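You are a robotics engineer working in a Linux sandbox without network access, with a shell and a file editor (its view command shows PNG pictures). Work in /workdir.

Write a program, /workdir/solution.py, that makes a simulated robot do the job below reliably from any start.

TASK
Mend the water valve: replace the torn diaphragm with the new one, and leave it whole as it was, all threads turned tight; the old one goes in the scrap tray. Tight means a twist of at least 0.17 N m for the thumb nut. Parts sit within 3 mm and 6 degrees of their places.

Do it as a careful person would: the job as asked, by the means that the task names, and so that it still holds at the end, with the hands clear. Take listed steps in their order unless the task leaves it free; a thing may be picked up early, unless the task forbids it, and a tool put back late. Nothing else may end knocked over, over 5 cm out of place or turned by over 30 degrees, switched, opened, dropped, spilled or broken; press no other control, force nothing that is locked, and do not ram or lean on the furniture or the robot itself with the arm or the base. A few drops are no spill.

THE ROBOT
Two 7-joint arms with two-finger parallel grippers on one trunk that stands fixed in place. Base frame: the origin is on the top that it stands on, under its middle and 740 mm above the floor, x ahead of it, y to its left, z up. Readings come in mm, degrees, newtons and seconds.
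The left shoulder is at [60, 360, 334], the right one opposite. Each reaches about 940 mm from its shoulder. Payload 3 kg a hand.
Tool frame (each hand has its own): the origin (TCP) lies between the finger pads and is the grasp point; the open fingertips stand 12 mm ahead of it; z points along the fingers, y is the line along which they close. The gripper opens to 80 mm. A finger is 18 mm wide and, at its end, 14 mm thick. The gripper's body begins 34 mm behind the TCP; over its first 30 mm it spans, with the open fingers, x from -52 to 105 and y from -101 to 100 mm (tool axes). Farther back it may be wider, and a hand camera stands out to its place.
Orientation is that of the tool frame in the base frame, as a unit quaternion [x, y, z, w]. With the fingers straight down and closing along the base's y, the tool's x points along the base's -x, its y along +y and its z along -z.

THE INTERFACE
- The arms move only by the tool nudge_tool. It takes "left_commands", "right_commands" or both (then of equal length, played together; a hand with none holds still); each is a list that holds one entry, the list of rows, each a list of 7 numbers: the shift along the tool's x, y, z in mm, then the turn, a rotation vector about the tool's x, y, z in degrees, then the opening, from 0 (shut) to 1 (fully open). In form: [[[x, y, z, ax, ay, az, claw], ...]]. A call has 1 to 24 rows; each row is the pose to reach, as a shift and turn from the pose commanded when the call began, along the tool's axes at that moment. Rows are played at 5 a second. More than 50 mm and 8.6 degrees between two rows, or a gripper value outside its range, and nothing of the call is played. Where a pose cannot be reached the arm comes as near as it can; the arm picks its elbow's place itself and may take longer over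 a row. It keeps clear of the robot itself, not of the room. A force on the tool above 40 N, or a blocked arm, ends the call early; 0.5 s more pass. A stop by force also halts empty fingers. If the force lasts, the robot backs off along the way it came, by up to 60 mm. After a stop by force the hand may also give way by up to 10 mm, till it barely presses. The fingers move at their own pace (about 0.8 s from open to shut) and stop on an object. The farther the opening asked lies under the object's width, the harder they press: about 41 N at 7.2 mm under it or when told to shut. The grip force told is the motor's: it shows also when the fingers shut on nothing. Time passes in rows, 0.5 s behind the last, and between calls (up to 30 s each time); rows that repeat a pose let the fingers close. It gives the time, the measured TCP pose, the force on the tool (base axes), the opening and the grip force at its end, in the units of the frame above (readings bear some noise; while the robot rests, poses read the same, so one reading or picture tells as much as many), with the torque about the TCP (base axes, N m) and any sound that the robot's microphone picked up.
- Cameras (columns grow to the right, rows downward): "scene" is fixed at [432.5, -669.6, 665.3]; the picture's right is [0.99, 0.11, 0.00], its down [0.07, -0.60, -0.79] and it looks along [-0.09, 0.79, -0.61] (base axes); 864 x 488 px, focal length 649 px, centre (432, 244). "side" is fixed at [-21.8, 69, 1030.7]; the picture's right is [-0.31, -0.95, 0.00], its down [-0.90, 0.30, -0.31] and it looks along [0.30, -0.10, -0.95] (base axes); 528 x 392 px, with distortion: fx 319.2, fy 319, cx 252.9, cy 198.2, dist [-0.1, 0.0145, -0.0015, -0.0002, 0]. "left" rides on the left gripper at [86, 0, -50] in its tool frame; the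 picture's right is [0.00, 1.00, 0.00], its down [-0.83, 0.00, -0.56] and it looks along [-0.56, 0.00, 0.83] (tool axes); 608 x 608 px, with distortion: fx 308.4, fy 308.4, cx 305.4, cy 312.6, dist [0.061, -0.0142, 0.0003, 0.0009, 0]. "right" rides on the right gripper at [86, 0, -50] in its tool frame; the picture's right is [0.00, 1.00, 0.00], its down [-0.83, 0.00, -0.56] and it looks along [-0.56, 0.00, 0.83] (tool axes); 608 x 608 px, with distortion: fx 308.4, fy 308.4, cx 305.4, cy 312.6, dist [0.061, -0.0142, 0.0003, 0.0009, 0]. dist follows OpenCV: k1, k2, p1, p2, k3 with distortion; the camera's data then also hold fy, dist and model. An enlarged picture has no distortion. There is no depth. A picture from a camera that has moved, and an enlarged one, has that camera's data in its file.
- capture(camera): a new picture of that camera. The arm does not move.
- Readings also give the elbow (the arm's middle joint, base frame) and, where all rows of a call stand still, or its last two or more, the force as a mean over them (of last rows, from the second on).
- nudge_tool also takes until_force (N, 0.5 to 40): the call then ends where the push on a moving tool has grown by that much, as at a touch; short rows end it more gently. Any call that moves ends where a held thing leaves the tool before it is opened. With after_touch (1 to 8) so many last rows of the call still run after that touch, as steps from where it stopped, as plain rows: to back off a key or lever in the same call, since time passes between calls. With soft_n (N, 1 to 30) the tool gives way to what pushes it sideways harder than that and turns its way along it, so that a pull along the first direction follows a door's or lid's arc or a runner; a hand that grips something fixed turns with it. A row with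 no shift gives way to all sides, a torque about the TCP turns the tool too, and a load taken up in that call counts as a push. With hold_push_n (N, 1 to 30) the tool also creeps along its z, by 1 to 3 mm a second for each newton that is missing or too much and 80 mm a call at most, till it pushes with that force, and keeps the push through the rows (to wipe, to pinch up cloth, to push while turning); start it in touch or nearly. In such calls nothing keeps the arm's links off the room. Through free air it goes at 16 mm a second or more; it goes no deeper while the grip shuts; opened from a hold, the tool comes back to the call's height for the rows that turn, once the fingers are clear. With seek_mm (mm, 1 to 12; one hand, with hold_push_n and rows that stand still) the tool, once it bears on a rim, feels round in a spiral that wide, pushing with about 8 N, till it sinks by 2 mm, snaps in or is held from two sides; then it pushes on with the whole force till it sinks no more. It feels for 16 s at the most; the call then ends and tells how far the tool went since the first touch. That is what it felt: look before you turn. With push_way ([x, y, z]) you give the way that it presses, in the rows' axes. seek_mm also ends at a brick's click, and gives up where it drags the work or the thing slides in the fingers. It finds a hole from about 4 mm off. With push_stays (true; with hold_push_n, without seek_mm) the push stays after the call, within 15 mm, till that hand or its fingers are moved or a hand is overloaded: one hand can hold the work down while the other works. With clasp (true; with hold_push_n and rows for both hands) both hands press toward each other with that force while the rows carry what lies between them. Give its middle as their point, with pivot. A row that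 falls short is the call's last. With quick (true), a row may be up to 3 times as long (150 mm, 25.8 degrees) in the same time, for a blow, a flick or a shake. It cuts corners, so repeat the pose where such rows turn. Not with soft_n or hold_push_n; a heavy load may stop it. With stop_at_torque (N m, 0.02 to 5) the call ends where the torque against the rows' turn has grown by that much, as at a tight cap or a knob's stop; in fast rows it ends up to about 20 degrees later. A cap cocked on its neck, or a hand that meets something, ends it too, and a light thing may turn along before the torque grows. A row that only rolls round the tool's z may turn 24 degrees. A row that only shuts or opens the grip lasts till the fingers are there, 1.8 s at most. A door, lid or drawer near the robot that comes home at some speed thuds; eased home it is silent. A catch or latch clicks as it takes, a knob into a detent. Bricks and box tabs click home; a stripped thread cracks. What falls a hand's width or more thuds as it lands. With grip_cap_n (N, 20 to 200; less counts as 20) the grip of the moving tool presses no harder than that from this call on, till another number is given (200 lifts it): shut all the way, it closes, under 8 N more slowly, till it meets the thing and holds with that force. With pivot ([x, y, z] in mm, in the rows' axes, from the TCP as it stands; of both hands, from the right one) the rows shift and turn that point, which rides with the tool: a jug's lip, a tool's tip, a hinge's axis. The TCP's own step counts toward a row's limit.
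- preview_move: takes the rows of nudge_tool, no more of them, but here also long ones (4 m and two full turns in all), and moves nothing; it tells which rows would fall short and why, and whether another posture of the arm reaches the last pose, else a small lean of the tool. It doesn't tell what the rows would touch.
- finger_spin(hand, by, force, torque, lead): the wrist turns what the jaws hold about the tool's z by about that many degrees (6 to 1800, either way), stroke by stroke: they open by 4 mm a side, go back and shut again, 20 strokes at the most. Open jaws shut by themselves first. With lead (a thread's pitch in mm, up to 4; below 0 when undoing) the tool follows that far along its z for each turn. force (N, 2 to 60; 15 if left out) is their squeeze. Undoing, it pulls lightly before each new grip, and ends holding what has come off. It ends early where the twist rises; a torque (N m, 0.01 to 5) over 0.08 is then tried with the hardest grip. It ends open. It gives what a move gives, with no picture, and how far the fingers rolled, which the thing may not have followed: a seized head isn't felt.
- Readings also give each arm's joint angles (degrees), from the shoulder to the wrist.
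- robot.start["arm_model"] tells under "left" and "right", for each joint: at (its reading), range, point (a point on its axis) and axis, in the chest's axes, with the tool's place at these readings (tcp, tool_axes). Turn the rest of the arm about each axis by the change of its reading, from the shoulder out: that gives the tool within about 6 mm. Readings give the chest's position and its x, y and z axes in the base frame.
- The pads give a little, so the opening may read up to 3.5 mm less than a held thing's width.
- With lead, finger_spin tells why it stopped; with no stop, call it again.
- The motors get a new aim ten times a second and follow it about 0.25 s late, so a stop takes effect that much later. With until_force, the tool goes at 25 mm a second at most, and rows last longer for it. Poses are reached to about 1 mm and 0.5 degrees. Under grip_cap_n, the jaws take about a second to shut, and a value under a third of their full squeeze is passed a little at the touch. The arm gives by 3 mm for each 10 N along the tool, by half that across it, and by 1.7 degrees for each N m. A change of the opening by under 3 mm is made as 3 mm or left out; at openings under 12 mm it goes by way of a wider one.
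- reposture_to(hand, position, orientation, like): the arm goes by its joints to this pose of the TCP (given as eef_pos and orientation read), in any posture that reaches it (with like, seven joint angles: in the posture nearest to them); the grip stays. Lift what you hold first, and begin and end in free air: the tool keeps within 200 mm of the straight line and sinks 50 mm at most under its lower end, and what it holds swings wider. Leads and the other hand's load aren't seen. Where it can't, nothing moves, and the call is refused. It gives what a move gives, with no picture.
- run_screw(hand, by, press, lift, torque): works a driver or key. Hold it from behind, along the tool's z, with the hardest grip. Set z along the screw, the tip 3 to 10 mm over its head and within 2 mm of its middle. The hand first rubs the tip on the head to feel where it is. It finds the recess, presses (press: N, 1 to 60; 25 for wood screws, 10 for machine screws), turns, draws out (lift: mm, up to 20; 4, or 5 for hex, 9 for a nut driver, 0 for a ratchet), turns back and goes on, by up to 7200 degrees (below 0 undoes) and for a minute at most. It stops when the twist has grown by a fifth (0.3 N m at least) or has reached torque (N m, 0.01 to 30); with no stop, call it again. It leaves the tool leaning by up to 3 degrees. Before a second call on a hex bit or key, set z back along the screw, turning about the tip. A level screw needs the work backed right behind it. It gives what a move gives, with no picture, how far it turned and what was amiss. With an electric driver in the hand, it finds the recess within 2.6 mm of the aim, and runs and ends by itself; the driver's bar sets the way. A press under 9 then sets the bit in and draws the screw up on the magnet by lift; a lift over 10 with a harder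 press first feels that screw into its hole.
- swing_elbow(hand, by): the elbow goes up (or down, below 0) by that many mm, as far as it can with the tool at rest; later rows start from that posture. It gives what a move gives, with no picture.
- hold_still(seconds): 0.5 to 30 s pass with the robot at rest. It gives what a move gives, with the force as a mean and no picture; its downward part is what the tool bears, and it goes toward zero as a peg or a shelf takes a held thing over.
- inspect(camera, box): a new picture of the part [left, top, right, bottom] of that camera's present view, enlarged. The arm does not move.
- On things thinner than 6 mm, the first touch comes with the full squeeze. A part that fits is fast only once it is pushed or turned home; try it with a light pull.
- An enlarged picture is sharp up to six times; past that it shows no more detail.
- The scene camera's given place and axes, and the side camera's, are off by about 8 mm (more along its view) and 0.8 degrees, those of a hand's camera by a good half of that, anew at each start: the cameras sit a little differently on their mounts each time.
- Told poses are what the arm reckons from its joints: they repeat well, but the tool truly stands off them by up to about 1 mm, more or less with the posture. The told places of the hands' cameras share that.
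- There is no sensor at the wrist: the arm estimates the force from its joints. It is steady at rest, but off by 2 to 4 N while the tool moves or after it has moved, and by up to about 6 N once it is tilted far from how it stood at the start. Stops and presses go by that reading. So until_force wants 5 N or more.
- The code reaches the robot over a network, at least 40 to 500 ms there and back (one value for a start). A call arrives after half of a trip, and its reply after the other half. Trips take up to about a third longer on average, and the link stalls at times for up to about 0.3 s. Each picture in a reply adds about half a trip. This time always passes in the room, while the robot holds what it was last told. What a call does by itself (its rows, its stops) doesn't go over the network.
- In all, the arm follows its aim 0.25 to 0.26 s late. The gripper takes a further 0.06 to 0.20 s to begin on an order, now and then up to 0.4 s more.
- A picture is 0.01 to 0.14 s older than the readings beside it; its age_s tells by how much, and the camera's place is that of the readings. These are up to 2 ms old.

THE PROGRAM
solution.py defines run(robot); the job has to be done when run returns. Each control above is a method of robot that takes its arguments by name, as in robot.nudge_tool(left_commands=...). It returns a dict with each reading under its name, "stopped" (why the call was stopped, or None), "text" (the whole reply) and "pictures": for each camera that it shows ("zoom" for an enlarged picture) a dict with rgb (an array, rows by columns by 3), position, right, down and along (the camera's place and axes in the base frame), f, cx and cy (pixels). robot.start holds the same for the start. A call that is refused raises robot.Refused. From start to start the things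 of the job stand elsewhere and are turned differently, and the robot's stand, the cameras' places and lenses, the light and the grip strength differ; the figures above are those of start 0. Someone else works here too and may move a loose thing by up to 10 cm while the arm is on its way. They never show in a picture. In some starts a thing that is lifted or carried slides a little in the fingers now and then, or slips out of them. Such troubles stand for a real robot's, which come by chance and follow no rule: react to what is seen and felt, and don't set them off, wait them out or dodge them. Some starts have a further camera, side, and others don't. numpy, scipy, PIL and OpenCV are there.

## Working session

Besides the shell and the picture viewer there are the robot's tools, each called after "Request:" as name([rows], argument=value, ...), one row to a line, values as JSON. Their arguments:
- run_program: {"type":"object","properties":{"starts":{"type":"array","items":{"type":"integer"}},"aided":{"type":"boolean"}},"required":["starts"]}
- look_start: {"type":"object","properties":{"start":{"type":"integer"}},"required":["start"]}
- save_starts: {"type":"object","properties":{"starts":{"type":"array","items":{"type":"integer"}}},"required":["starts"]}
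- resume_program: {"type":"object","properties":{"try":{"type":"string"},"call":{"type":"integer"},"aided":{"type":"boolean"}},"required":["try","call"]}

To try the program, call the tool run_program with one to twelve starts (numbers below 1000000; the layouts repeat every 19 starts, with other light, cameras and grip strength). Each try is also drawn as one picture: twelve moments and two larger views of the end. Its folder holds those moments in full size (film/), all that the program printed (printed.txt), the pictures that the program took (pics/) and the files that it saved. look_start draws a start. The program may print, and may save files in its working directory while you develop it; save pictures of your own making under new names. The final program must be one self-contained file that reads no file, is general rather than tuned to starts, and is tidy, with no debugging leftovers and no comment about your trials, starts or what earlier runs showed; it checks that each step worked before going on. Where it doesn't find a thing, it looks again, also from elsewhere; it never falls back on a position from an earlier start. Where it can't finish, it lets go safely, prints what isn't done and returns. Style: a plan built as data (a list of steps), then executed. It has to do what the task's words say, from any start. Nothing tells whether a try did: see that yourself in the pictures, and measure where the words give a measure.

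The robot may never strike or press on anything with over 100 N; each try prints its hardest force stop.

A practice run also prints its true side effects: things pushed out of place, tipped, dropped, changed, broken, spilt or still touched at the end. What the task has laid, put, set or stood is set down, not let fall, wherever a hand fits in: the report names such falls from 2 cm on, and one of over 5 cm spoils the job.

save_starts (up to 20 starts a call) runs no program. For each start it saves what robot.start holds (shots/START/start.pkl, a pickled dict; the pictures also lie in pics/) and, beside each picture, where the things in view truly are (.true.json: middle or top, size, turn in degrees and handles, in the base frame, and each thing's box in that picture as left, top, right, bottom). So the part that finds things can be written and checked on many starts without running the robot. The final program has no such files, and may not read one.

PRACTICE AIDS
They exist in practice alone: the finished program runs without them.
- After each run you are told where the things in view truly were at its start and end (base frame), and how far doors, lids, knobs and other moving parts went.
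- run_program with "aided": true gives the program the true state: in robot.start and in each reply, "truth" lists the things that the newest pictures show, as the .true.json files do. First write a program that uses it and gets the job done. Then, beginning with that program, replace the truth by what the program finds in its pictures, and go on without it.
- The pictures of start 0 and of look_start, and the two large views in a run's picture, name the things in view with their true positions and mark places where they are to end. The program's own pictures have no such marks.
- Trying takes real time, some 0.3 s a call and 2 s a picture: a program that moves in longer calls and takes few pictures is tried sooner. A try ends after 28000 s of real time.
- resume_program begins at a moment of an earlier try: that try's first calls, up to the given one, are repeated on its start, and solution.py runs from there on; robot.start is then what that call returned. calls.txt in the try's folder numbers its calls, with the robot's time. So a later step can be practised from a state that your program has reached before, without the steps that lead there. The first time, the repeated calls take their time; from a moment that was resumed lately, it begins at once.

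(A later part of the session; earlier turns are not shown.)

```bash
cd /workdir && cat src/30_vision.py
```

```text
# ---------------------------------------------------------------- seeing

TINTS = {  # hue, how far from it, least and most saturation
    "any": (0, 180, 0, 1), "grey": (0, 180, 0, 0.3),
    "red": (0, 18, 0.4, 1), "orange": (24, 13, 0.48, 1), "brass": (45, 20, 0.3, 1)}
DIRECTIONS = 8    # edges are sorted into this many directions
COARSE = 4        # pixels to a cell of a depth map
GOOD = 0.5        # share of a thing's outline that has to be found in a picture

# How far a thing may be from where it is expected: mm along and degrees about its own axes.
STANDING = (20, 20, 0.2, 0.1, 0.1, 10)
SEATED = (3, 3, 1, 1, 1, 2)
HELD = (2, 2, 2, 3, 3, 4)
UNSURE = (20, 20, 10, 2, 2, 10)
ANYHOW = (5, 5, 5, 15, 15, 15)

# Turns that point z every way, some 20 degrees apart.
ALL_WAYS = [pose(turn=heading * UP) @ pose(turn=(tilt, 0, 0)) for tilt in range(0, 181, 20)
            for heading in np.arange(0, 360, 360 / max(1, round(18 * np.sin(np.radians(tilt)))))]


class View:
    """A picture of a hand camera. The mount is the camera's true pose in its told frame."""

    def __init__(self, picture, mount, white, blockers):
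        self.told = pose(picture["position"])
        axes = np.array([picture["right"], picture["down"], picture["along"]]).T
        self.told[:3, :3] = Rotation.from_matrix(axes).as_matrix()
        self.mount, self.blockers = mount, blockers
        self.focal = np.array([picture["f"], picture.get("fy", picture["f"])])
        self.principal = np.array([picture["cx"], picture["cy"]]) - 0.5
        self.distortion = np.array(picture.get("dist", np.zeros(5)), float)
        image = picture["rgb"] / white
        self.image = cv2.GaussianBlur((image * (115 / image.mean())).astype(np.float32), (0, 0), 0.8)
        self.size = np.array(self.image.shape[1::-1])

    @property
    def pose(self):
        return self.told @ self.mount

    @property
    def eye(self):
        return self.pose[:3, 3]

    def scale(self, point):
        """Pixels to a millimetre at a point."""
        return self.focal[0] / length(point - self.eye)

    def project(self, points):
        """Pixels and depths of points."""
        local = apply(inverse(self.pose), points)
        depth = np.maximum(local[..., 2], 1e-3)
        x, y = np.clip(local[..., 0] / depth, -3, 3), np.clip(local[..., 1] / depth, -3, 3)
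        if self.distortion.any():
            k1, k2, p1, p2, k3 = self.distortion
            r = np.minimum(x * x + y * y, 2.2)
            gain = 1 + r * (k1 + r * (k2 + r * k3)) + 2 * p1 * y + 2 * p2 * x
            x, y = x * gain + p2 * r, y * gain + p1 * r
        return np.stack([x, y], -1) * self.focal + self.principal, depth

    def normals(self, points, tangents):
        along = unit(self.project(points + 0.1 * tangents)[0] - self.project(points)[0])
        return along[:, ::-1] * (-1, 1)

    def depth_map(self, things):
        """Depth of the nearest of these things, or of the hand's own fingers, over the picture."""
        columns, rows = self.size // COARSE
        pixels = (grid(range(rows), range(columns))[:, ::-1] + 0.5) * COARSE
        flat = cv2.undistortPoints(((pixels - self.principal) / self.focal)[None], np.eye(3), self.distortion)
        ways = np.c_[flat.reshape(-1, 2), np.ones(len(pixels))] @ self.pose[:3, :3].T
        depths, directions = np.full(len(ways), np.inf), unit(ways)
        for thing in things:
            near = length(np.cross(directions, thing.centre - self.eye)) < thing.radius
            depths[near] = np.minimum(depths[near], thing.entry(thing.pose, self.eye, ways[near]))
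        return depths.reshape(rows, columns)

    @cached_property
    def gradients(self):
        return gradients_of(self.image)

    @cached_property
    def grain(self):
        """The gradient that noise alone gives."""
        return max(0.35, np.percentile(np.hypot(*map(length, self.gradients))[::3, ::3], 35))

    def tinted(self, tint):
        """A mask of the pixels that have a tint."""
        hue, saturation, _ = cv2.split(cv2.cvtColor(self.image + 4, cv2.COLOR_RGB2HSV))
        middle, spread, least, most = TINTS[tint]
        off_hue = np.abs((hue - middle + 180) % 360 - 180)
        return np.uint8((off_hue <= spread) & (least <= saturation) & (saturation <= most))


class Clues:
    """The gradients of a view that tell of a thing, and the zone where its edges may lie."""

    def __init__(self, view, thing):
        mask = view.tinted(thing.tint)
        self.zone, self.grain, self.gradients = cv2.dilate(mask, np.ones((7, 7))), view.grain, view.gradients
        if thing.plain:
            self.gradients = gradients_of(cv2.GaussianBlur(np.float32(np.dstack([50 * mask] * 3)), (0, 0), 1.5))

    def edges(self):
        """Edge pixels in the zone, and the direction bin of every pixel."""
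        strongest = np.hypot(*self.gradients).argmax(2)[..., None]
        dx, dy = (np.take_along_axis(gradient, strongest, 2)[..., 0] for gradient in self.gradients)
        found = cv2.Canny((dx * 50).astype(np.int16), (dy * 50).astype(np.int16),
                          50 * (0.6 + self.grain), 50 * (1.5 + 2 * self.grain), L2gradient=True)
        return found * self.zone > 0, direction_bin(dx, dy)


def gradients_of(image):
    return [cv2.Sobel(image, cv2.CV_32F, dx, 1 - dx) / 8 for dx in (1, 0)]


def direction_bin(dx, dy):
    return np.round(np.arctan2(dy, dx) / np.pi * DIRECTIONS).astype(int) % DIRECTIONS


@dataclass
class Sighting:
    pose: np.ndarray
    support: float = 0.0   # share of the edges in view that lie on edges of the picture
    in_view: float = 0.0   # share of the outline that is in view
    evidence: float = 0.0  # grows with the length of the picture's edges that the pose accounts for

    @property
    def merit(self):
        return self.support * min(1.0, 0.4 + 1.5 * self.in_view)

    def __lt__(self, other):
        return self.merit < other.merit


class Finder:
    """Finds one thing in some views, given the other things that may hide it."""

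    def __init__(self, thing, views, others):
        self.thing, self.views, self.others = thing, views, others
        self.depths = {view: view.depth_map(others + view.blockers) for view in views}
        self.clues = {view: Clues(view, thing) for view in views}

    def visible(self, view, points):
        """Whole pixels of points, and which of them are in the picture and not hidden."""
        pixels, depth = view.project(points)
        inside = ((pixels > 3) & (pixels < view.size - 5)).all(-1)
        x, y = np.moveaxis(np.where(inside[..., None], pixels + 0.5, 0).astype(int), -1, 0)
        front = self.depths[view][y // COARSE, x // COARSE]
        return x, y, inside & (depth * (1 - 6 / view.focal[0]) - 3 < front)

    def filled(self, points):
        """Whether two thirds of the points in view (along the last axis) have the thing's tint."""
        votes = np.zeros(points.shape[:-1])
        for view in self.views:
            x, y, shown = self.visible(view, points)
            votes += shown * (self.clues[view].zone[y, x] - 2 / 3)
        return votes.sum(-1) >= 0

    @cached_property
    def fresh_edges(self):
        """For each view the edges of the thing's tint, by direction, that no other thing accounts for."""
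        result = {}
        for view in self.views:
            found, direction = self.clues[view].edges()
            known = np.zeros((DIRECTIONS,) + found.shape, np.uint8)
            for other in self.others:
                points, tangents = other.outline(other.pose, view.eye, max(0.5, 2.5 / view.scale(other.centre)))
                x, y, shown = self.visible(view, points)
                for shift in (-1, 0, 1):
                    bins = (direction_bin(*view.normals(points, tangents).T) + shift) % DIRECTIONS
                    known[bins[shown], y[shown], x[shown]] = 1
            result[view] = np.array([found & (direction == index) & ~cv2.dilate(layer, np.ones((5, 5))).astype(bool)
                                     for index, layer in enumerate(known)])
        return result

    @cached_property
    def edge_distances(self):
        return {view: np.array([cv2.distanceTransform((~layer).astype(np.uint8), cv2.DIST_L2, 3)
                                for layer in edges | np.roll(edges, 1, 0) | np.roll(edges, -1, 0)])
                for view, edges in self.fresh_edges.items()}

    def likely_centres(self, centres, count):
        """Those centres round which all views show fresh edges in all directions."""
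        total, weight = np.zeros(len(centres)), np.full(len(centres), 0.5)
        for view, edges in self.fresh_edges.items():
            x, y, shown = self.visible(view, centres)
            reach = (0.9 * self.thing.radius * view.scale(centres) + 2).astype(int)
            (x0, x1), (y0, y1) = (np.clip([at - reach, at + reach], 0, size) for at, size in zip((x, y), view.size))
            for layer in edges:
                sums = cv2.integral(layer.astype(np.uint8))
                inside = sums[y1, x1] - sums[y0, x1] - sums[y1, x0] + sums[y0, x0]
                total += shown * np.tanh(inside / (0.6 * reach)) / DIRECTIONS
            weight += shown
        if self.thing.plain:
            total *= self.filled(centres[:, None])
        return centres[np.argsort(-total / weight)[:count]]

    def rank(self, centres, turns, step, count):
        """The best distinct poses among all that put the thing's middle at a centre with one of the turns."""
        thing = self.thing
        hits, tries = np.zeros((2, len(turns), len(centres)))
        cells = np.unique(np.round((centres - centres.mean(0))[:, :2] / max(110, thing.radius)), axis=0,
                          return_inverse=True)[1].ravel()
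        for cell, (index, turn), view in itertools.product(np.unique(cells), enumerate(turns), self.views):
            members = cells == cell
            middle = centres[members].mean(0)
            points, tangents = thing.outline(pose(middle) @ turn @ pose(-thing.middle), view.eye, thing.radius / 5)
            x, y, shown = self.visible(view, centres[members, None] + (points - middle))
            gaps = self.edge_distances[view][direction_bin(*view.normals(points, tangents).T), y, x].clip(max=1e3)
            hits[index, members] += (shown / (1 + (gaps / max(1.5, 0.7 * step * view.scale(middle))) ** 2)).sum(1)
            tries[index, members] += 0.75 * shown.sum(1) + 0.25 * len(points)
        scores, best = hits / (tries + 1), []
        rotations = np.array(turns)[:, :3, :3].reshape(-1, 9)
        while len(best) < count and scores.max() > 0:
            index, place = np.unravel_index(scores.argmax(), scores.shape)
            best.append(pose(centres[place]) @ turns[index] @ pose(-thing.middle))
            alike = length(rotations - rotations[index]) < 0.6
            scores[np.ix_(alike, length(centres - centres[place]) < 2.5 * step)] = 0
        return best

    def match(self, view, at, reach):
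        """Pairs the outline at a pose with the picture's edges within reach (pixels) of it."""
        scale = view.scale(apply(at, self.thing.middle))
        points, tangents = self.thing.outline(at, view.eye, max(self.thing.radius / 40, 4 / scale))
        shown = self.visible(view, points)[2]
        points, tangents = points[shown], tangents[shown]
        if not len(points):
            return points, np.zeros((0, 2)), np.zeros(0), np.zeros(0), len(shown)
        normals, offsets = view.normals(points, tangents), span(reach + 1, 0.5)
        along = normals[:, ::-1] * (1, -1)
        probes = view.project(points)[0][:, None] + offsets[:, None] * normals[:, None]
        dx, dy = (sum(cv2.remap(gradient, (probes + shift * along[:, None]).astype(np.float32), None, cv2.INTER_CUBIC)
                      for shift in (-1, 1)) / 2 for gradient in self.clues[view].gradients)
        across, lengthwise = (length(dx * way[:, :1, None] + dy * way[:, 1:, None]) for way in (normals, along))
        before, here, after = across[:, :-2], across[:, 1:-1], across[:, 2:]
        peaks = (here > before) & (here >= after) & (here > 0.5 + 1.3 * view.grain) & (here > 2 * lengthwise[:, 1:-1])
        zone = cv2.remap(self.clues[view].zone, probes[:, 1:-1].astype(np.float32), None, cv2.INTER_NEAREST)
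        strength = zone * peaks * here / (here + 2 + 2 * view.grain)
        pick = np.arange(len(points)), (strength * np.exp(-(offsets[1:-1] / reach) ** 2)).argmax(1)
        bend = np.minimum(before[pick] - 2 * here[pick] + after[pick], -1e-6)
        gaps = offsets[1:-1][pick[1]] + np.clip(0.25 * (before[pick] - after[pick]) / bend, -0.5, 0.5)
        return points, normals, gaps, strength[pick], len(shown)

    def fit(self, start, spread, reach):
        """Draws a pose onto the edges, from reach (mm) away.

        The spread tells how far (mm, degrees; own axes) the thing may plausibly be from the start.
        """
        at, stiffness = start, np.diag(1 / np.square(np.array(spread, float)))
        for share in (1, 0.7, 0.45, 0.25, 0.12, 0, 0):
            offset = inverse(start) @ at
            matrix, pull = stiffness.copy(), -stiffness @ np.r_[offset[:3, 3], turn_of(offset)]
            on_edge = shown = total = 0
            for view in self.views:
                scale = view.scale(apply(at, self.thing.middle))
                pixels = max(2.0, (5 if self.thing.plain else 0.4) * scale, share * reach * scale)
                points, normals, gaps, strength, count = self.match(view, at, pixels)
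                axes, levers = at[:3, :3].T, np.radians(points - at[:3, 3])
                shifts = np.array([0 * points + axis for axis in axes] + [np.cross(axis, levers) for axis in axes])
                slopes = ((view.project(points + 0.1 * shifts)[0] - view.project(points)[0]) * normals).sum(2) * 10
                weights = strength / (1 + (gaps / (0.3 * pixels)) ** 2) ** 2 / (0.3 * pixels) ** 2 / 4
                matrix += slopes * weights @ slopes.T
                pull += slopes @ (weights * gaps)
                on_edge += ((strength > 0) & (np.abs(gaps) < 0.5 * pixels)).sum()
                shown, total = shown + len(points), total + count
            change = np.linalg.solve(matrix, pull)
            at = at @ pose(change[:3], change[3:])
        if self.thing.plain and not self.filled(apply(at, self.thing.skin)):
            return Sighting(at)
        support = on_edge / (shown + 3)
        return Sighting(at, support, shown / (total + 1), on_edge * support ** 2)

    def near(self, guess, reach, spread, yaws=(0,), rolls=(0,), rise=0.0):
        """The best sighting within reach (mm) beside a guess, and within rise above or below it."""
        step = min(reach / 4, self.thing.radius / 12)
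        centres = apply(guess, self.thing.middle) + grid(span(reach, step), span(reach, step), span(rise, step))
        if len(centres) > 3000:
            centres = self.likely_centres(centres, 3000)
        turns = [pose(turn=yaw * UP) @ turn_only(guess) @ pose(turn=(roll, 0, 0)) for yaw in yaws for roll in rolls]
        starts = self.rank(centres, turns, step, 4 if reach < 25 else 10)
        best = max(self.fit(start, spread, 1.5 * step) for start in [guess] + starts)
        if step > 2.5:
            finer = self.near(best.pose, step, spread, span(3 * (len(yaws) > 1), 1.5), rise=min(rise, step))
            return max(best, finer)
        for _ in range(2):
            best = max(best, self.fit(best.pose, spread, 3))
        return best

    def any_way(self, place, reach):
        """The best sighting within reach (mm) of a place on the table, however the part lies there.

        Its round core is found first, and then its turn about the core's axis.
        """
        part, core = self.thing, Finder(self.thing.core, self.views, self.others)
        step = core.thing.radius / 5.5
        centres = place + grid(span(reach, step), span(reach, step), np.arange(7, 115, step))
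        gaps = clearance(centres, self.others)
        centres = core.likely_centres(centres[(gaps > -4) & (gaps < core.thing.radius)], 4000)
        nudges = [pose(turn=turn) for turn in grid(span(8, 8), span(8, 8), [0])]
        sightings = [Sighting(part.pose)]
        for start in core.rank(centres, ALL_WAYS, step, 16):
            around = apply(start, part.middle) + grid(*[span(step, step / 3)] * 3)
            for at in core.rank(around, [turn_only(start) @ nudge for nudge in nudges], step / 2, 1):
                at = core.fit(at, ANYHOW, step).pose
                spins = [turn_only(at) @ pose(turn=yaw * UP) for yaw in part.yaws]
                sightings += [self.fit(spun, ANYHOW, step / 2)
                              for spun in self.rank(apply(at, [part.middle]), spins, step / 2, 1)]

        def weight(seen):
            return seen.evidence * (clearance(apply(seen.pose, part.skin), self.others).min() > -5)
        return max(sightings, key=weight)


def solve_mount(told, seen):
    """The camera's mount and the valve's pose from its told poses and the valve as seen from each; and the misfit."""
    first = told[0] @ seen[0]

    def errors(x):
        mount, at = pose(x[:3], x[3:6]), first @ pose(x[6:9], x[9:])
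        offsets = [inverse(at) @ camera @ mount @ valve for camera, valve in zip(told, seen)]
        return np.concatenate([offset[:3, 3] for offset in offsets] + [turn_of(offset) for offset in offsets]
                              + [x[:3] / 30, x[3:6] / 2, [10 * (at[2, 3] - RIM_HEIGHT)]])

    x = least_squares(errors, np.zeros(12), loss="soft_l1", f_scale=0.5).x
    return pose(x[:3], x[3:6]), first @ pose(x[6:9], x[9:]), length(errors(x)[:3 * len(told)]) / len(told) ** 0.5
```

Request:
run_program(starts=[249,250,251,252,253,254,255,256,257,258,259,260])

```text
start 249: the program ran to its end; ended at 1069 s after 558 calls; force stops 0; side effects: none; picture: runs/036_start249/film.png
truly, at the start (base frame, mm): new diaphragm middle [233.0, 245.0, 8.0], turned -116.0 degrees; valve cover middle [280.0, 49.0, 65.0], turned -90.0 degrees; thumb nut middle [280.0, 101.0, 67.0], turned -90.0 degrees; thumb nut middle [280.0, -3.0, 66.0], turned -90.0 degrees; cal scrap top [239.0, -185.0, 4.0], turned -77.0 degrees; leaflet middle [592.0, -71.0, 133.0], turned -81.0 degrees; scrap tray middle [239.0, -185.0, 11.0], turned -77.0 degrees
truly, at the end (base frame, mm): new diaphragm middle [281.0, 49.0, 50.0], turned -117.0 degrees; push plate middle [281.0, 49.0, 70.0], turned -90.0 degrees; valve cover middle [281.0, 49.0, 65.0], turned -90.0 degrees; thumb nut middle [280.0, 101.0, 67.0], turned -118.0 degrees; thumb nut middle [280.0, -3.0, 66.0], turned 90.0 degrees; torn diaphragm middle [240.0, -184.0, 12.0], turned -93.0 degrees; cal scrap top [239.0, -185.0, 4.0], turned -77.0 degrees
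fit new diaphragm: the new diaphragm is not where it was
The valve is mended.

start 250: the program ran to its end; ended at 932 s after 513 calls; force stops 0; side effects: none; picture: runs/036_start250/film.png
truly, at the start (base frame, mm): new diaphragm middle [245.0, 291.0, 8.0], turned -10.0 degrees; valve cover middle [280.0, 99.0, 65.0], turned -90.0 degrees; thumb nut middle [280.0, 151.0, 67.0], turned -90.0 degrees; thumb nut middle [280.0, 47.0, 66.0], turned -90.0 degrees; cal scrap top [195.0, -171.0, 4.0], turned -128.0 degrees; leaflet middle [553.0, 19.0, 133.0], turned -75.0 degrees
truly, at the end (base frame, mm): new diaphragm middle [280.0, 99.0, 50.0], turned -10.0 degrees; push plate middle [281.0, 98.0, 70.0], turned -92.0 degrees; valve cover middle [281.0, 98.0, 65.0], turned -90.0 degrees; thumb nut middle [280.0, 151.0, 67.0], turned -127.0 degrees; thumb nut middle [280.0, 47.0, 66.0], turned 134.0 degrees; torn diaphragm middle [196.0, -172.0, 12.0], turned -84.0 degrees; cal scrap top [195.0, -172.0, 4.0], turned -128.0 degrees
The valve is mended.

start 251: the program ran to its end; ended at 1060 s after 542 calls; force stops 0; side effects: none; picture: runs/036_start251/film.png
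truly, at the start (base frame, mm): new diaphragm middle [289.0, 294.0, 8.0], turned -56.0 degrees; push plate middle [280.0, 99.0, 70.0], turned -90.0 degrees; valve cover middle [280.0, 99.0, 65.0], turned -90.0 degrees; thumb nut middle [280.0, 151.0, 67.0], turned -90.0 degrees; thumb nut middle [280.0, 47.0, 66.0], turned -90.0 degrees; cal scrap top [168.0, -157.0, 4.0], turned -89.0 degrees; leaflet middle [507.0, 222.0, 133.0], turned -93.0 degrees; water valve body middle [280.0, 100.0, 35.0], turned -90.0 degrees
truly, at the end (base frame, mm): new diaphragm middle [280.0, 99.0, 50.0], turned -57.0 degrees; push plate middle [280.0, 98.0, 70.0], turned -91.0 degrees; valve cover middle [281.0, 98.0, 65.0], turned -90.0 degrees; thumb nut middle [280.0, 151.0, 67.0], turned -129.0 degrees; thumb nut middle [280.0, 47.0, 66.0], turned -123.0 degrees; torn diaphragm middle [168.0, -157.0, 12.0], turned -89.0 degrees; cal scrap top [168.0, -157.0, 4.0], turned -89.0 degrees
fit cover: the cover is not where it was
The valve is mended.

start 252: the program ran to its end; ended at 1257 s after 641 calls; force stops 0; side effects: none; picture: runs/036_start252/film.png
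truly, at the start (base frame, mm): new diaphragm middle [135.0, 194.0, 8.0], turned -103.0 degrees; valve cover middle [230.0, 49.0, 65.0], turned -90.0 degrees; thumb nut middle [230.0, 101.0, 67.0], turned -90.0 degrees; thumb nut middle [230.0, -3.0, 66.0], turned -90.0 degrees; cal scrap top [321.0, -196.0, 4.0], turned -117.0 degrees; leaflet middle [406.0, 162.0, 133.0], turned -89.0 degrees; scrap tray middle [321.0, -196.0, 11.0], turned -117.0 degrees
truly, at the end (base frame, mm): new diaphragm middle [230.0, 48.0, 50.0], turned -59.0 degrees; push plate middle [230.0, 47.0, 70.0], turned 89.0 degrees; valve cover middle [230.0, 48.0, 65.0], turned -90.0 degrees; thumb nut middle [230.0, 100.0, 67.0], turned 115.0 degrees; thumb nut middle [230.0, -4.0, 66.0], turned -115.0 degrees; torn diaphragm middle [323.0, -196.0, 12.0], turned -86.0 degrees; cal scrap top [322.0, -196.0, 4.0], turned -117.0 degrees
fit push plate: the push plate is not where it was
fit second nut: the second nut slipped out of the fingers
fit second nut: the second nut does not stand upright yet
The valve is mended.

start 253: the program ran to its end; ended at 1029 s after 522 calls; force stops 0; side effects: none; picture: runs/036_start253/film.png
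truly, at the start (base frame, mm): new diaphragm middle [377.0, 75.0, 8.0], turned 13.0 degrees; push plate middle [280.0, -101.0, 70.0], turned -90.0 degrees; valve cover middle [280.0, -101.0, 65.0], turned -90.0 degrees; thumb nut middle [280.0, -49.0, 67.0], turned -90.0 degrees; thumb nut middle [280.0, -153.0, 66.0], turned -90.0 degrees; cal scrap top [346.0, -333.0, 4.0], turned -87.0 degrees; leaflet middle [627.0, -137.0, 133.0], turned -92.0 degrees; scrap tray middle [346.0, -333.0, 11.0], turned -87.0 degrees; water valve body middle [280.0, -100.0, 35.0], turned -90.0 degrees
truly, at the end (base frame, mm): new diaphragm middle [281.0, -101.0, 50.0], turned -167.0 degrees; push plate middle [281.0, -102.0, 70.0], turned -90.0 degrees; valve cover middle [281.0, -102.0, 65.0], turned -90.0 degrees; thumb nut middle [280.0, -50.0, 67.0], turned 88.0 degrees; thumb nut middle [280.0, -154.0, 66.0], turned 87.0 degrees; torn diaphragm middle [348.0, -333.0, 12.0], turned -88.0 degrees; cal scrap top [347.0, -334.0, 4.0], turned -87.0 degrees
The valve is mended.

start 254: the program ran to its end; ended at 952 s after 527 calls; force stops 0; side effects: none; picture: runs/036_start254/film.png
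truly, at the start (base frame, mm): new diaphragm middle [375.0, 160.0, 8.0], turned -87.0 degrees; valve cover middle [280.0, -51.0, 65.0], turned -90.0 degrees; thumb nut middle [280.0, 1.0, 67.0], turned -90.0 degrees; thumb nut middle [280.0, -103.0, 66.0], turned -90.0 degrees; cal scrap top [250.0, -309.0, 4.0], turned -91.0 degrees; leaflet middle [563.0, -42.0, 133.0], turned -100.0 degrees; water valve body middle [280.0, -50.0, 35.0], turned -90.0 degrees; scrap tray middle [250.0, -309.0, 11.0], turned -91.0 degrees
truly, at the end (base frame, mm): new diaphragm middle [281.0, -52.0, 50.0], turned -87.0 degrees; push plate middle [281.0, -52.0, 70.0], turned -90.0 degrees; valve cover middle [281.0, -51.0, 65.0], turned -90.0 degrees; thumb nut middle [280.0, 0.0, 67.0], turned 168.0 degrees; thumb nut middle [280.0, -104.0, 66.0], turned 102.0 degrees; torn diaphragm middle [251.0, -309.0, 12.0], turned -90.0 degrees; cal scrap top [251.0, -310.0, 4.0], turned -91.0 degrees
The valve is mended.

start 255: the program ran to its end; ended at 1257 s after 635 calls; force stops 0; side effects: none; picture: runs/036_start255/film.png
truly, at the start (base frame, mm): new diaphragm middle [327.0, 279.0, 8.0], turned -45.0 degrees; push plate middle [280.0, 99.0, 70.0], turned -90.0 degrees; valve cover middle [280.0, 99.0, 65.0], turned -90.0 degrees; thumb nut middle [280.0, 151.0, 67.0], turned -90.0 degrees; thumb nut middle [280.0, 47.0, 66.0], turned -90.0 degrees; cal scrap top [182.0, -178.0, 4.0], turned -115.0 degrees; leaflet middle [603.0, 23.0, 133.0], turned -96.0 degrees; water valve body middle [280.0, 100.0, 35.0], turned -90.0 degrees; scrap tray middle [182.0, -178.0, 11.0], turned -115.0 degrees
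truly, at the end (base frame, mm): new diaphragm middle [281.0, 99.0, 50.0], turned -45.0 degrees; push plate middle [281.0, 98.0, 70.0], turned -90.0 degrees; valve cover middle [281.0, 99.0, 65.0], turned -90.0 degrees; thumb nut middle [280.0, 150.0, 67.0], turned 119.0 degrees; thumb nut middle [280.0, 46.0, 66.0], turned 1.0 degrees; torn diaphragm middle [183.0, -178.0, 12.0], turned -85.0 degrees; cal scrap top [182.0, -178.0, 4.0], turned -115.0 degrees
fit cover: the cover is not where it was
fit second nut: the second nut slipped out of the fingers
fit second nut: the second nut does not stand upright yet
fit second nut: the second nut does not stand upright yet
The valve is mended.

start 256: the program ran to its end; ended at 1019 s after 541 calls; force stops 0; side effects: none; picture: runs/036_start256/film.png
truly, at the start (base frame, mm): new diaphragm middle [114.0, 102.0, 8.0], turned 137.0 degrees; push plate middle [280.0, -1.0, 70.0], turned -90.0 degrees; valve cover middle [280.0, -1.0, 65.0], turned -90.0 degrees; thumb nut middle [280.0, 51.0, 67.0], turned -90.0 degrees; thumb nut middle [280.0, -53.0, 66.0], turned -90.0 degrees; cal scrap top [180.0, -189.0, 4.0], turned -112.0 degrees; leaflet middle [541.0, 8.0, 133.0], turned -77.0 degrees
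truly, at the end (base frame, mm): new diaphragm middle [280.0, 1.0, 50.0], turned -42.0 degrees; push plate middle [280.0, 1.0, 70.0], turned -82.0 degrees; valve cover middle [280.0, 2.0, 65.0], turned -90.0 degrees; thumb nut middle [280.0, 53.0, 66.0], turned -117.0 degrees; thumb nut middle [280.0, -51.0, 67.0], turned 80.0 degrees; torn diaphragm middle [181.0, -189.0, 12.0], turned -96.0 degrees; cal scrap top [180.0, -189.0, 4.0], turned -112.0 degrees
fit new diaphragm: the new diaphragm is not where it was
The valve is mended.

start 257: the program ran to its end; ended at 1023 s after 533 calls; force stops 0; side effects: none; picture: runs/036_start257/film.png
truly, at the start (base frame, mm): new diaphragm middle [70.0, 139.0, 8.0], turned 53.0 degrees; push plate middle [280.0, -1.0, 70.0], turned -90.0 degrees; valve cover middle [280.0, -1.0, 65.0], turned -90.0 degrees; thumb nut middle [280.0, 51.0, 67.0], turned -90.0 degrees; thumb nut middle [280.0, -53.0, 66.0], turned -90.0 degrees; cal scrap top [243.0, -272.0, 4.0], turned -105.0 degrees; leaflet middle [543.0, 30.0, 133.0], turned -107.0 degrees; scrap tray middle [243.0, -272.0, 11.0], turned -105.0 degrees; water valve body middle [280.0, 0.0, 35.0], turned -90.0 degrees
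truly, at the end (base frame, mm): new diaphragm middle [280.0, -2.0, 50.0], turned -143.0 degrees; push plate middle [281.0, -2.0, 70.0], turned -92.0 degrees; valve cover middle [281.0, -1.0, 65.0], turned -90.0 degrees; thumb nut middle [280.0, 51.0, 67.0], turned -118.0 degrees; thumb nut middle [280.0, -53.0, 66.0], turned -177.0 degrees; torn diaphragm middle [244.0, -272.0, 12.0], turned -89.0 degrees; cal scrap top [243.0, -273.0, 4.0], turned -105.0 degrees
The valve is mended.

start 258: the program ran to its end; ended at 983 s after 527 calls; force stops 0; side effects: none; picture: runs/036_start258/film.png
truly, at the start (base frame, mm): new diaphragm middle [85.0, 126.0, 8.0], turned 40.0 degrees; valve cover middle [230.0, 49.0, 65.0], turned -90.0 degrees; thumb nut middle [230.0, 101.0, 67.0], turned -90.0 degrees; thumb nut middle [230.0, -3.0, 66.0], turned -90.0 degrees; cal scrap top [257.0, -247.0, 4.0], turned -61.0 degrees; leaflet middle [558.0, 6.0, 133.0], turned -82.0 degrees; scrap tray middle [257.0, -247.0, 11.0], turned -61.0 degrees; water valve body middle [230.0, 50.0, 35.0], turned -90.0 degrees
truly, at the end (base frame, mm): new diaphragm middle [230.0, 51.0, 50.0], turned -158.0 degrees; push plate middle [230.0, 50.0, 70.0], turned -101.0 degrees; valve cover middle [230.0, 50.0, 65.0], turned -90.0 degrees; thumb nut middle [230.0, 103.0, 66.0], turned -124.0 degrees; thumb nut middle [230.0, -1.0, 67.0], turned 56.0 degrees; torn diaphragm middle [258.0, -247.0, 12.0], turned -89.0 degrees; cal scrap top [257.0, -248.0, 4.0], turned -61.0 degrees
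The valve is mended.

start 259: the program ran to its end; ended at 979 s after 547 calls; force stops 0; side effects: none; picture: runs/036_start259/film.png
truly, at the start (base frame, mm): new diaphragm middle [304.0, 180.0, 8.0], turned 120.0 degrees; valve cover middle [280.0, -51.0, 65.0], turned -90.0 degrees; thumb nut middle [280.0, 1.0, 67.0], turned -90.0 degrees; thumb nut middle [280.0, -103.0, 66.0], turned -90.0 degrees; cal scrap top [213.0, -289.0, 4.0], turned -104.0 degrees; leaflet middle [516.0, -167.0, 133.0], turned -109.0 degrees; scrap tray middle [213.0, -289.0, 11.0], turned -104.0 degrees; water valve body middle [280.0, -50.0, 35.0], turned -90.0 degrees
truly, at the end (base frame, mm): new diaphragm middle [280.0, -51.0, 50.0], turned 120.0 degrees; push plate middle [280.0, -52.0, 70.0], turned -90.0 degrees; valve cover middle [280.0, -52.0, 65.0], turned -90.0 degrees; thumb nut middle [280.0, 0.0, 67.0], turned 170.0 degrees; thumb nut middle [280.0, -104.0, 66.0], turned 100.0 degrees; torn diaphragm middle [215.0, -285.0, 12.0], turned -88.0 degrees; cal scrap top [213.0, -289.0, 4.0], turned -104.0 degrees
The valve is mended.

start 260: the program ran to its end; ended at 1113 s after 513 calls; force stops 0; side effects: none; picture: runs/036_start260/film.png
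truly, at the start (base frame, mm): new diaphragm middle [136.0, -42.0, 8.0], turned -135.0 degrees; push plate middle [280.0, -51.0, 70.0], turned -90.0 degrees; valve cover middle [280.0, -51.0, 65.0], turned -90.0 degrees; thumb nut middle [280.0, 1.0, 67.0], turned -90.0 degrees; thumb nut middle [280.0, -103.0, 66.0], turned -90.0 degrees; cal scrap top [324.0, -292.0, 4.0], turned -62.0 degrees; leaflet middle [540.0, 50.0, 133.0], turned -94.0 degrees; water valve body middle [280.0, -50.0, 35.0], turned -90.0 degrees; scrap tray middle [324.0, -292.0, 11.0], turned -62.0 degrees
truly, at the end (base frame, mm): new diaphragm middle [280.0, -52.0, 50.0], turned 30.0 degrees; push plate middle [279.0, -53.0, 70.0], turned -89.0 degrees; valve cover middle [279.0, -52.0, 65.0], turned -90.0 degrees; thumb nut middle [280.0, 0.0, 67.0], turned -177.0 degrees; thumb nut middle [280.0, -103.0, 66.0], turned 95.0 degrees; torn diaphragm middle [325.0, -292.0, 12.0], turned -93.0 degrees; cal scrap top [324.0, -292.0, 4.0], turned -62.0 degrees
The valve is mended.
```

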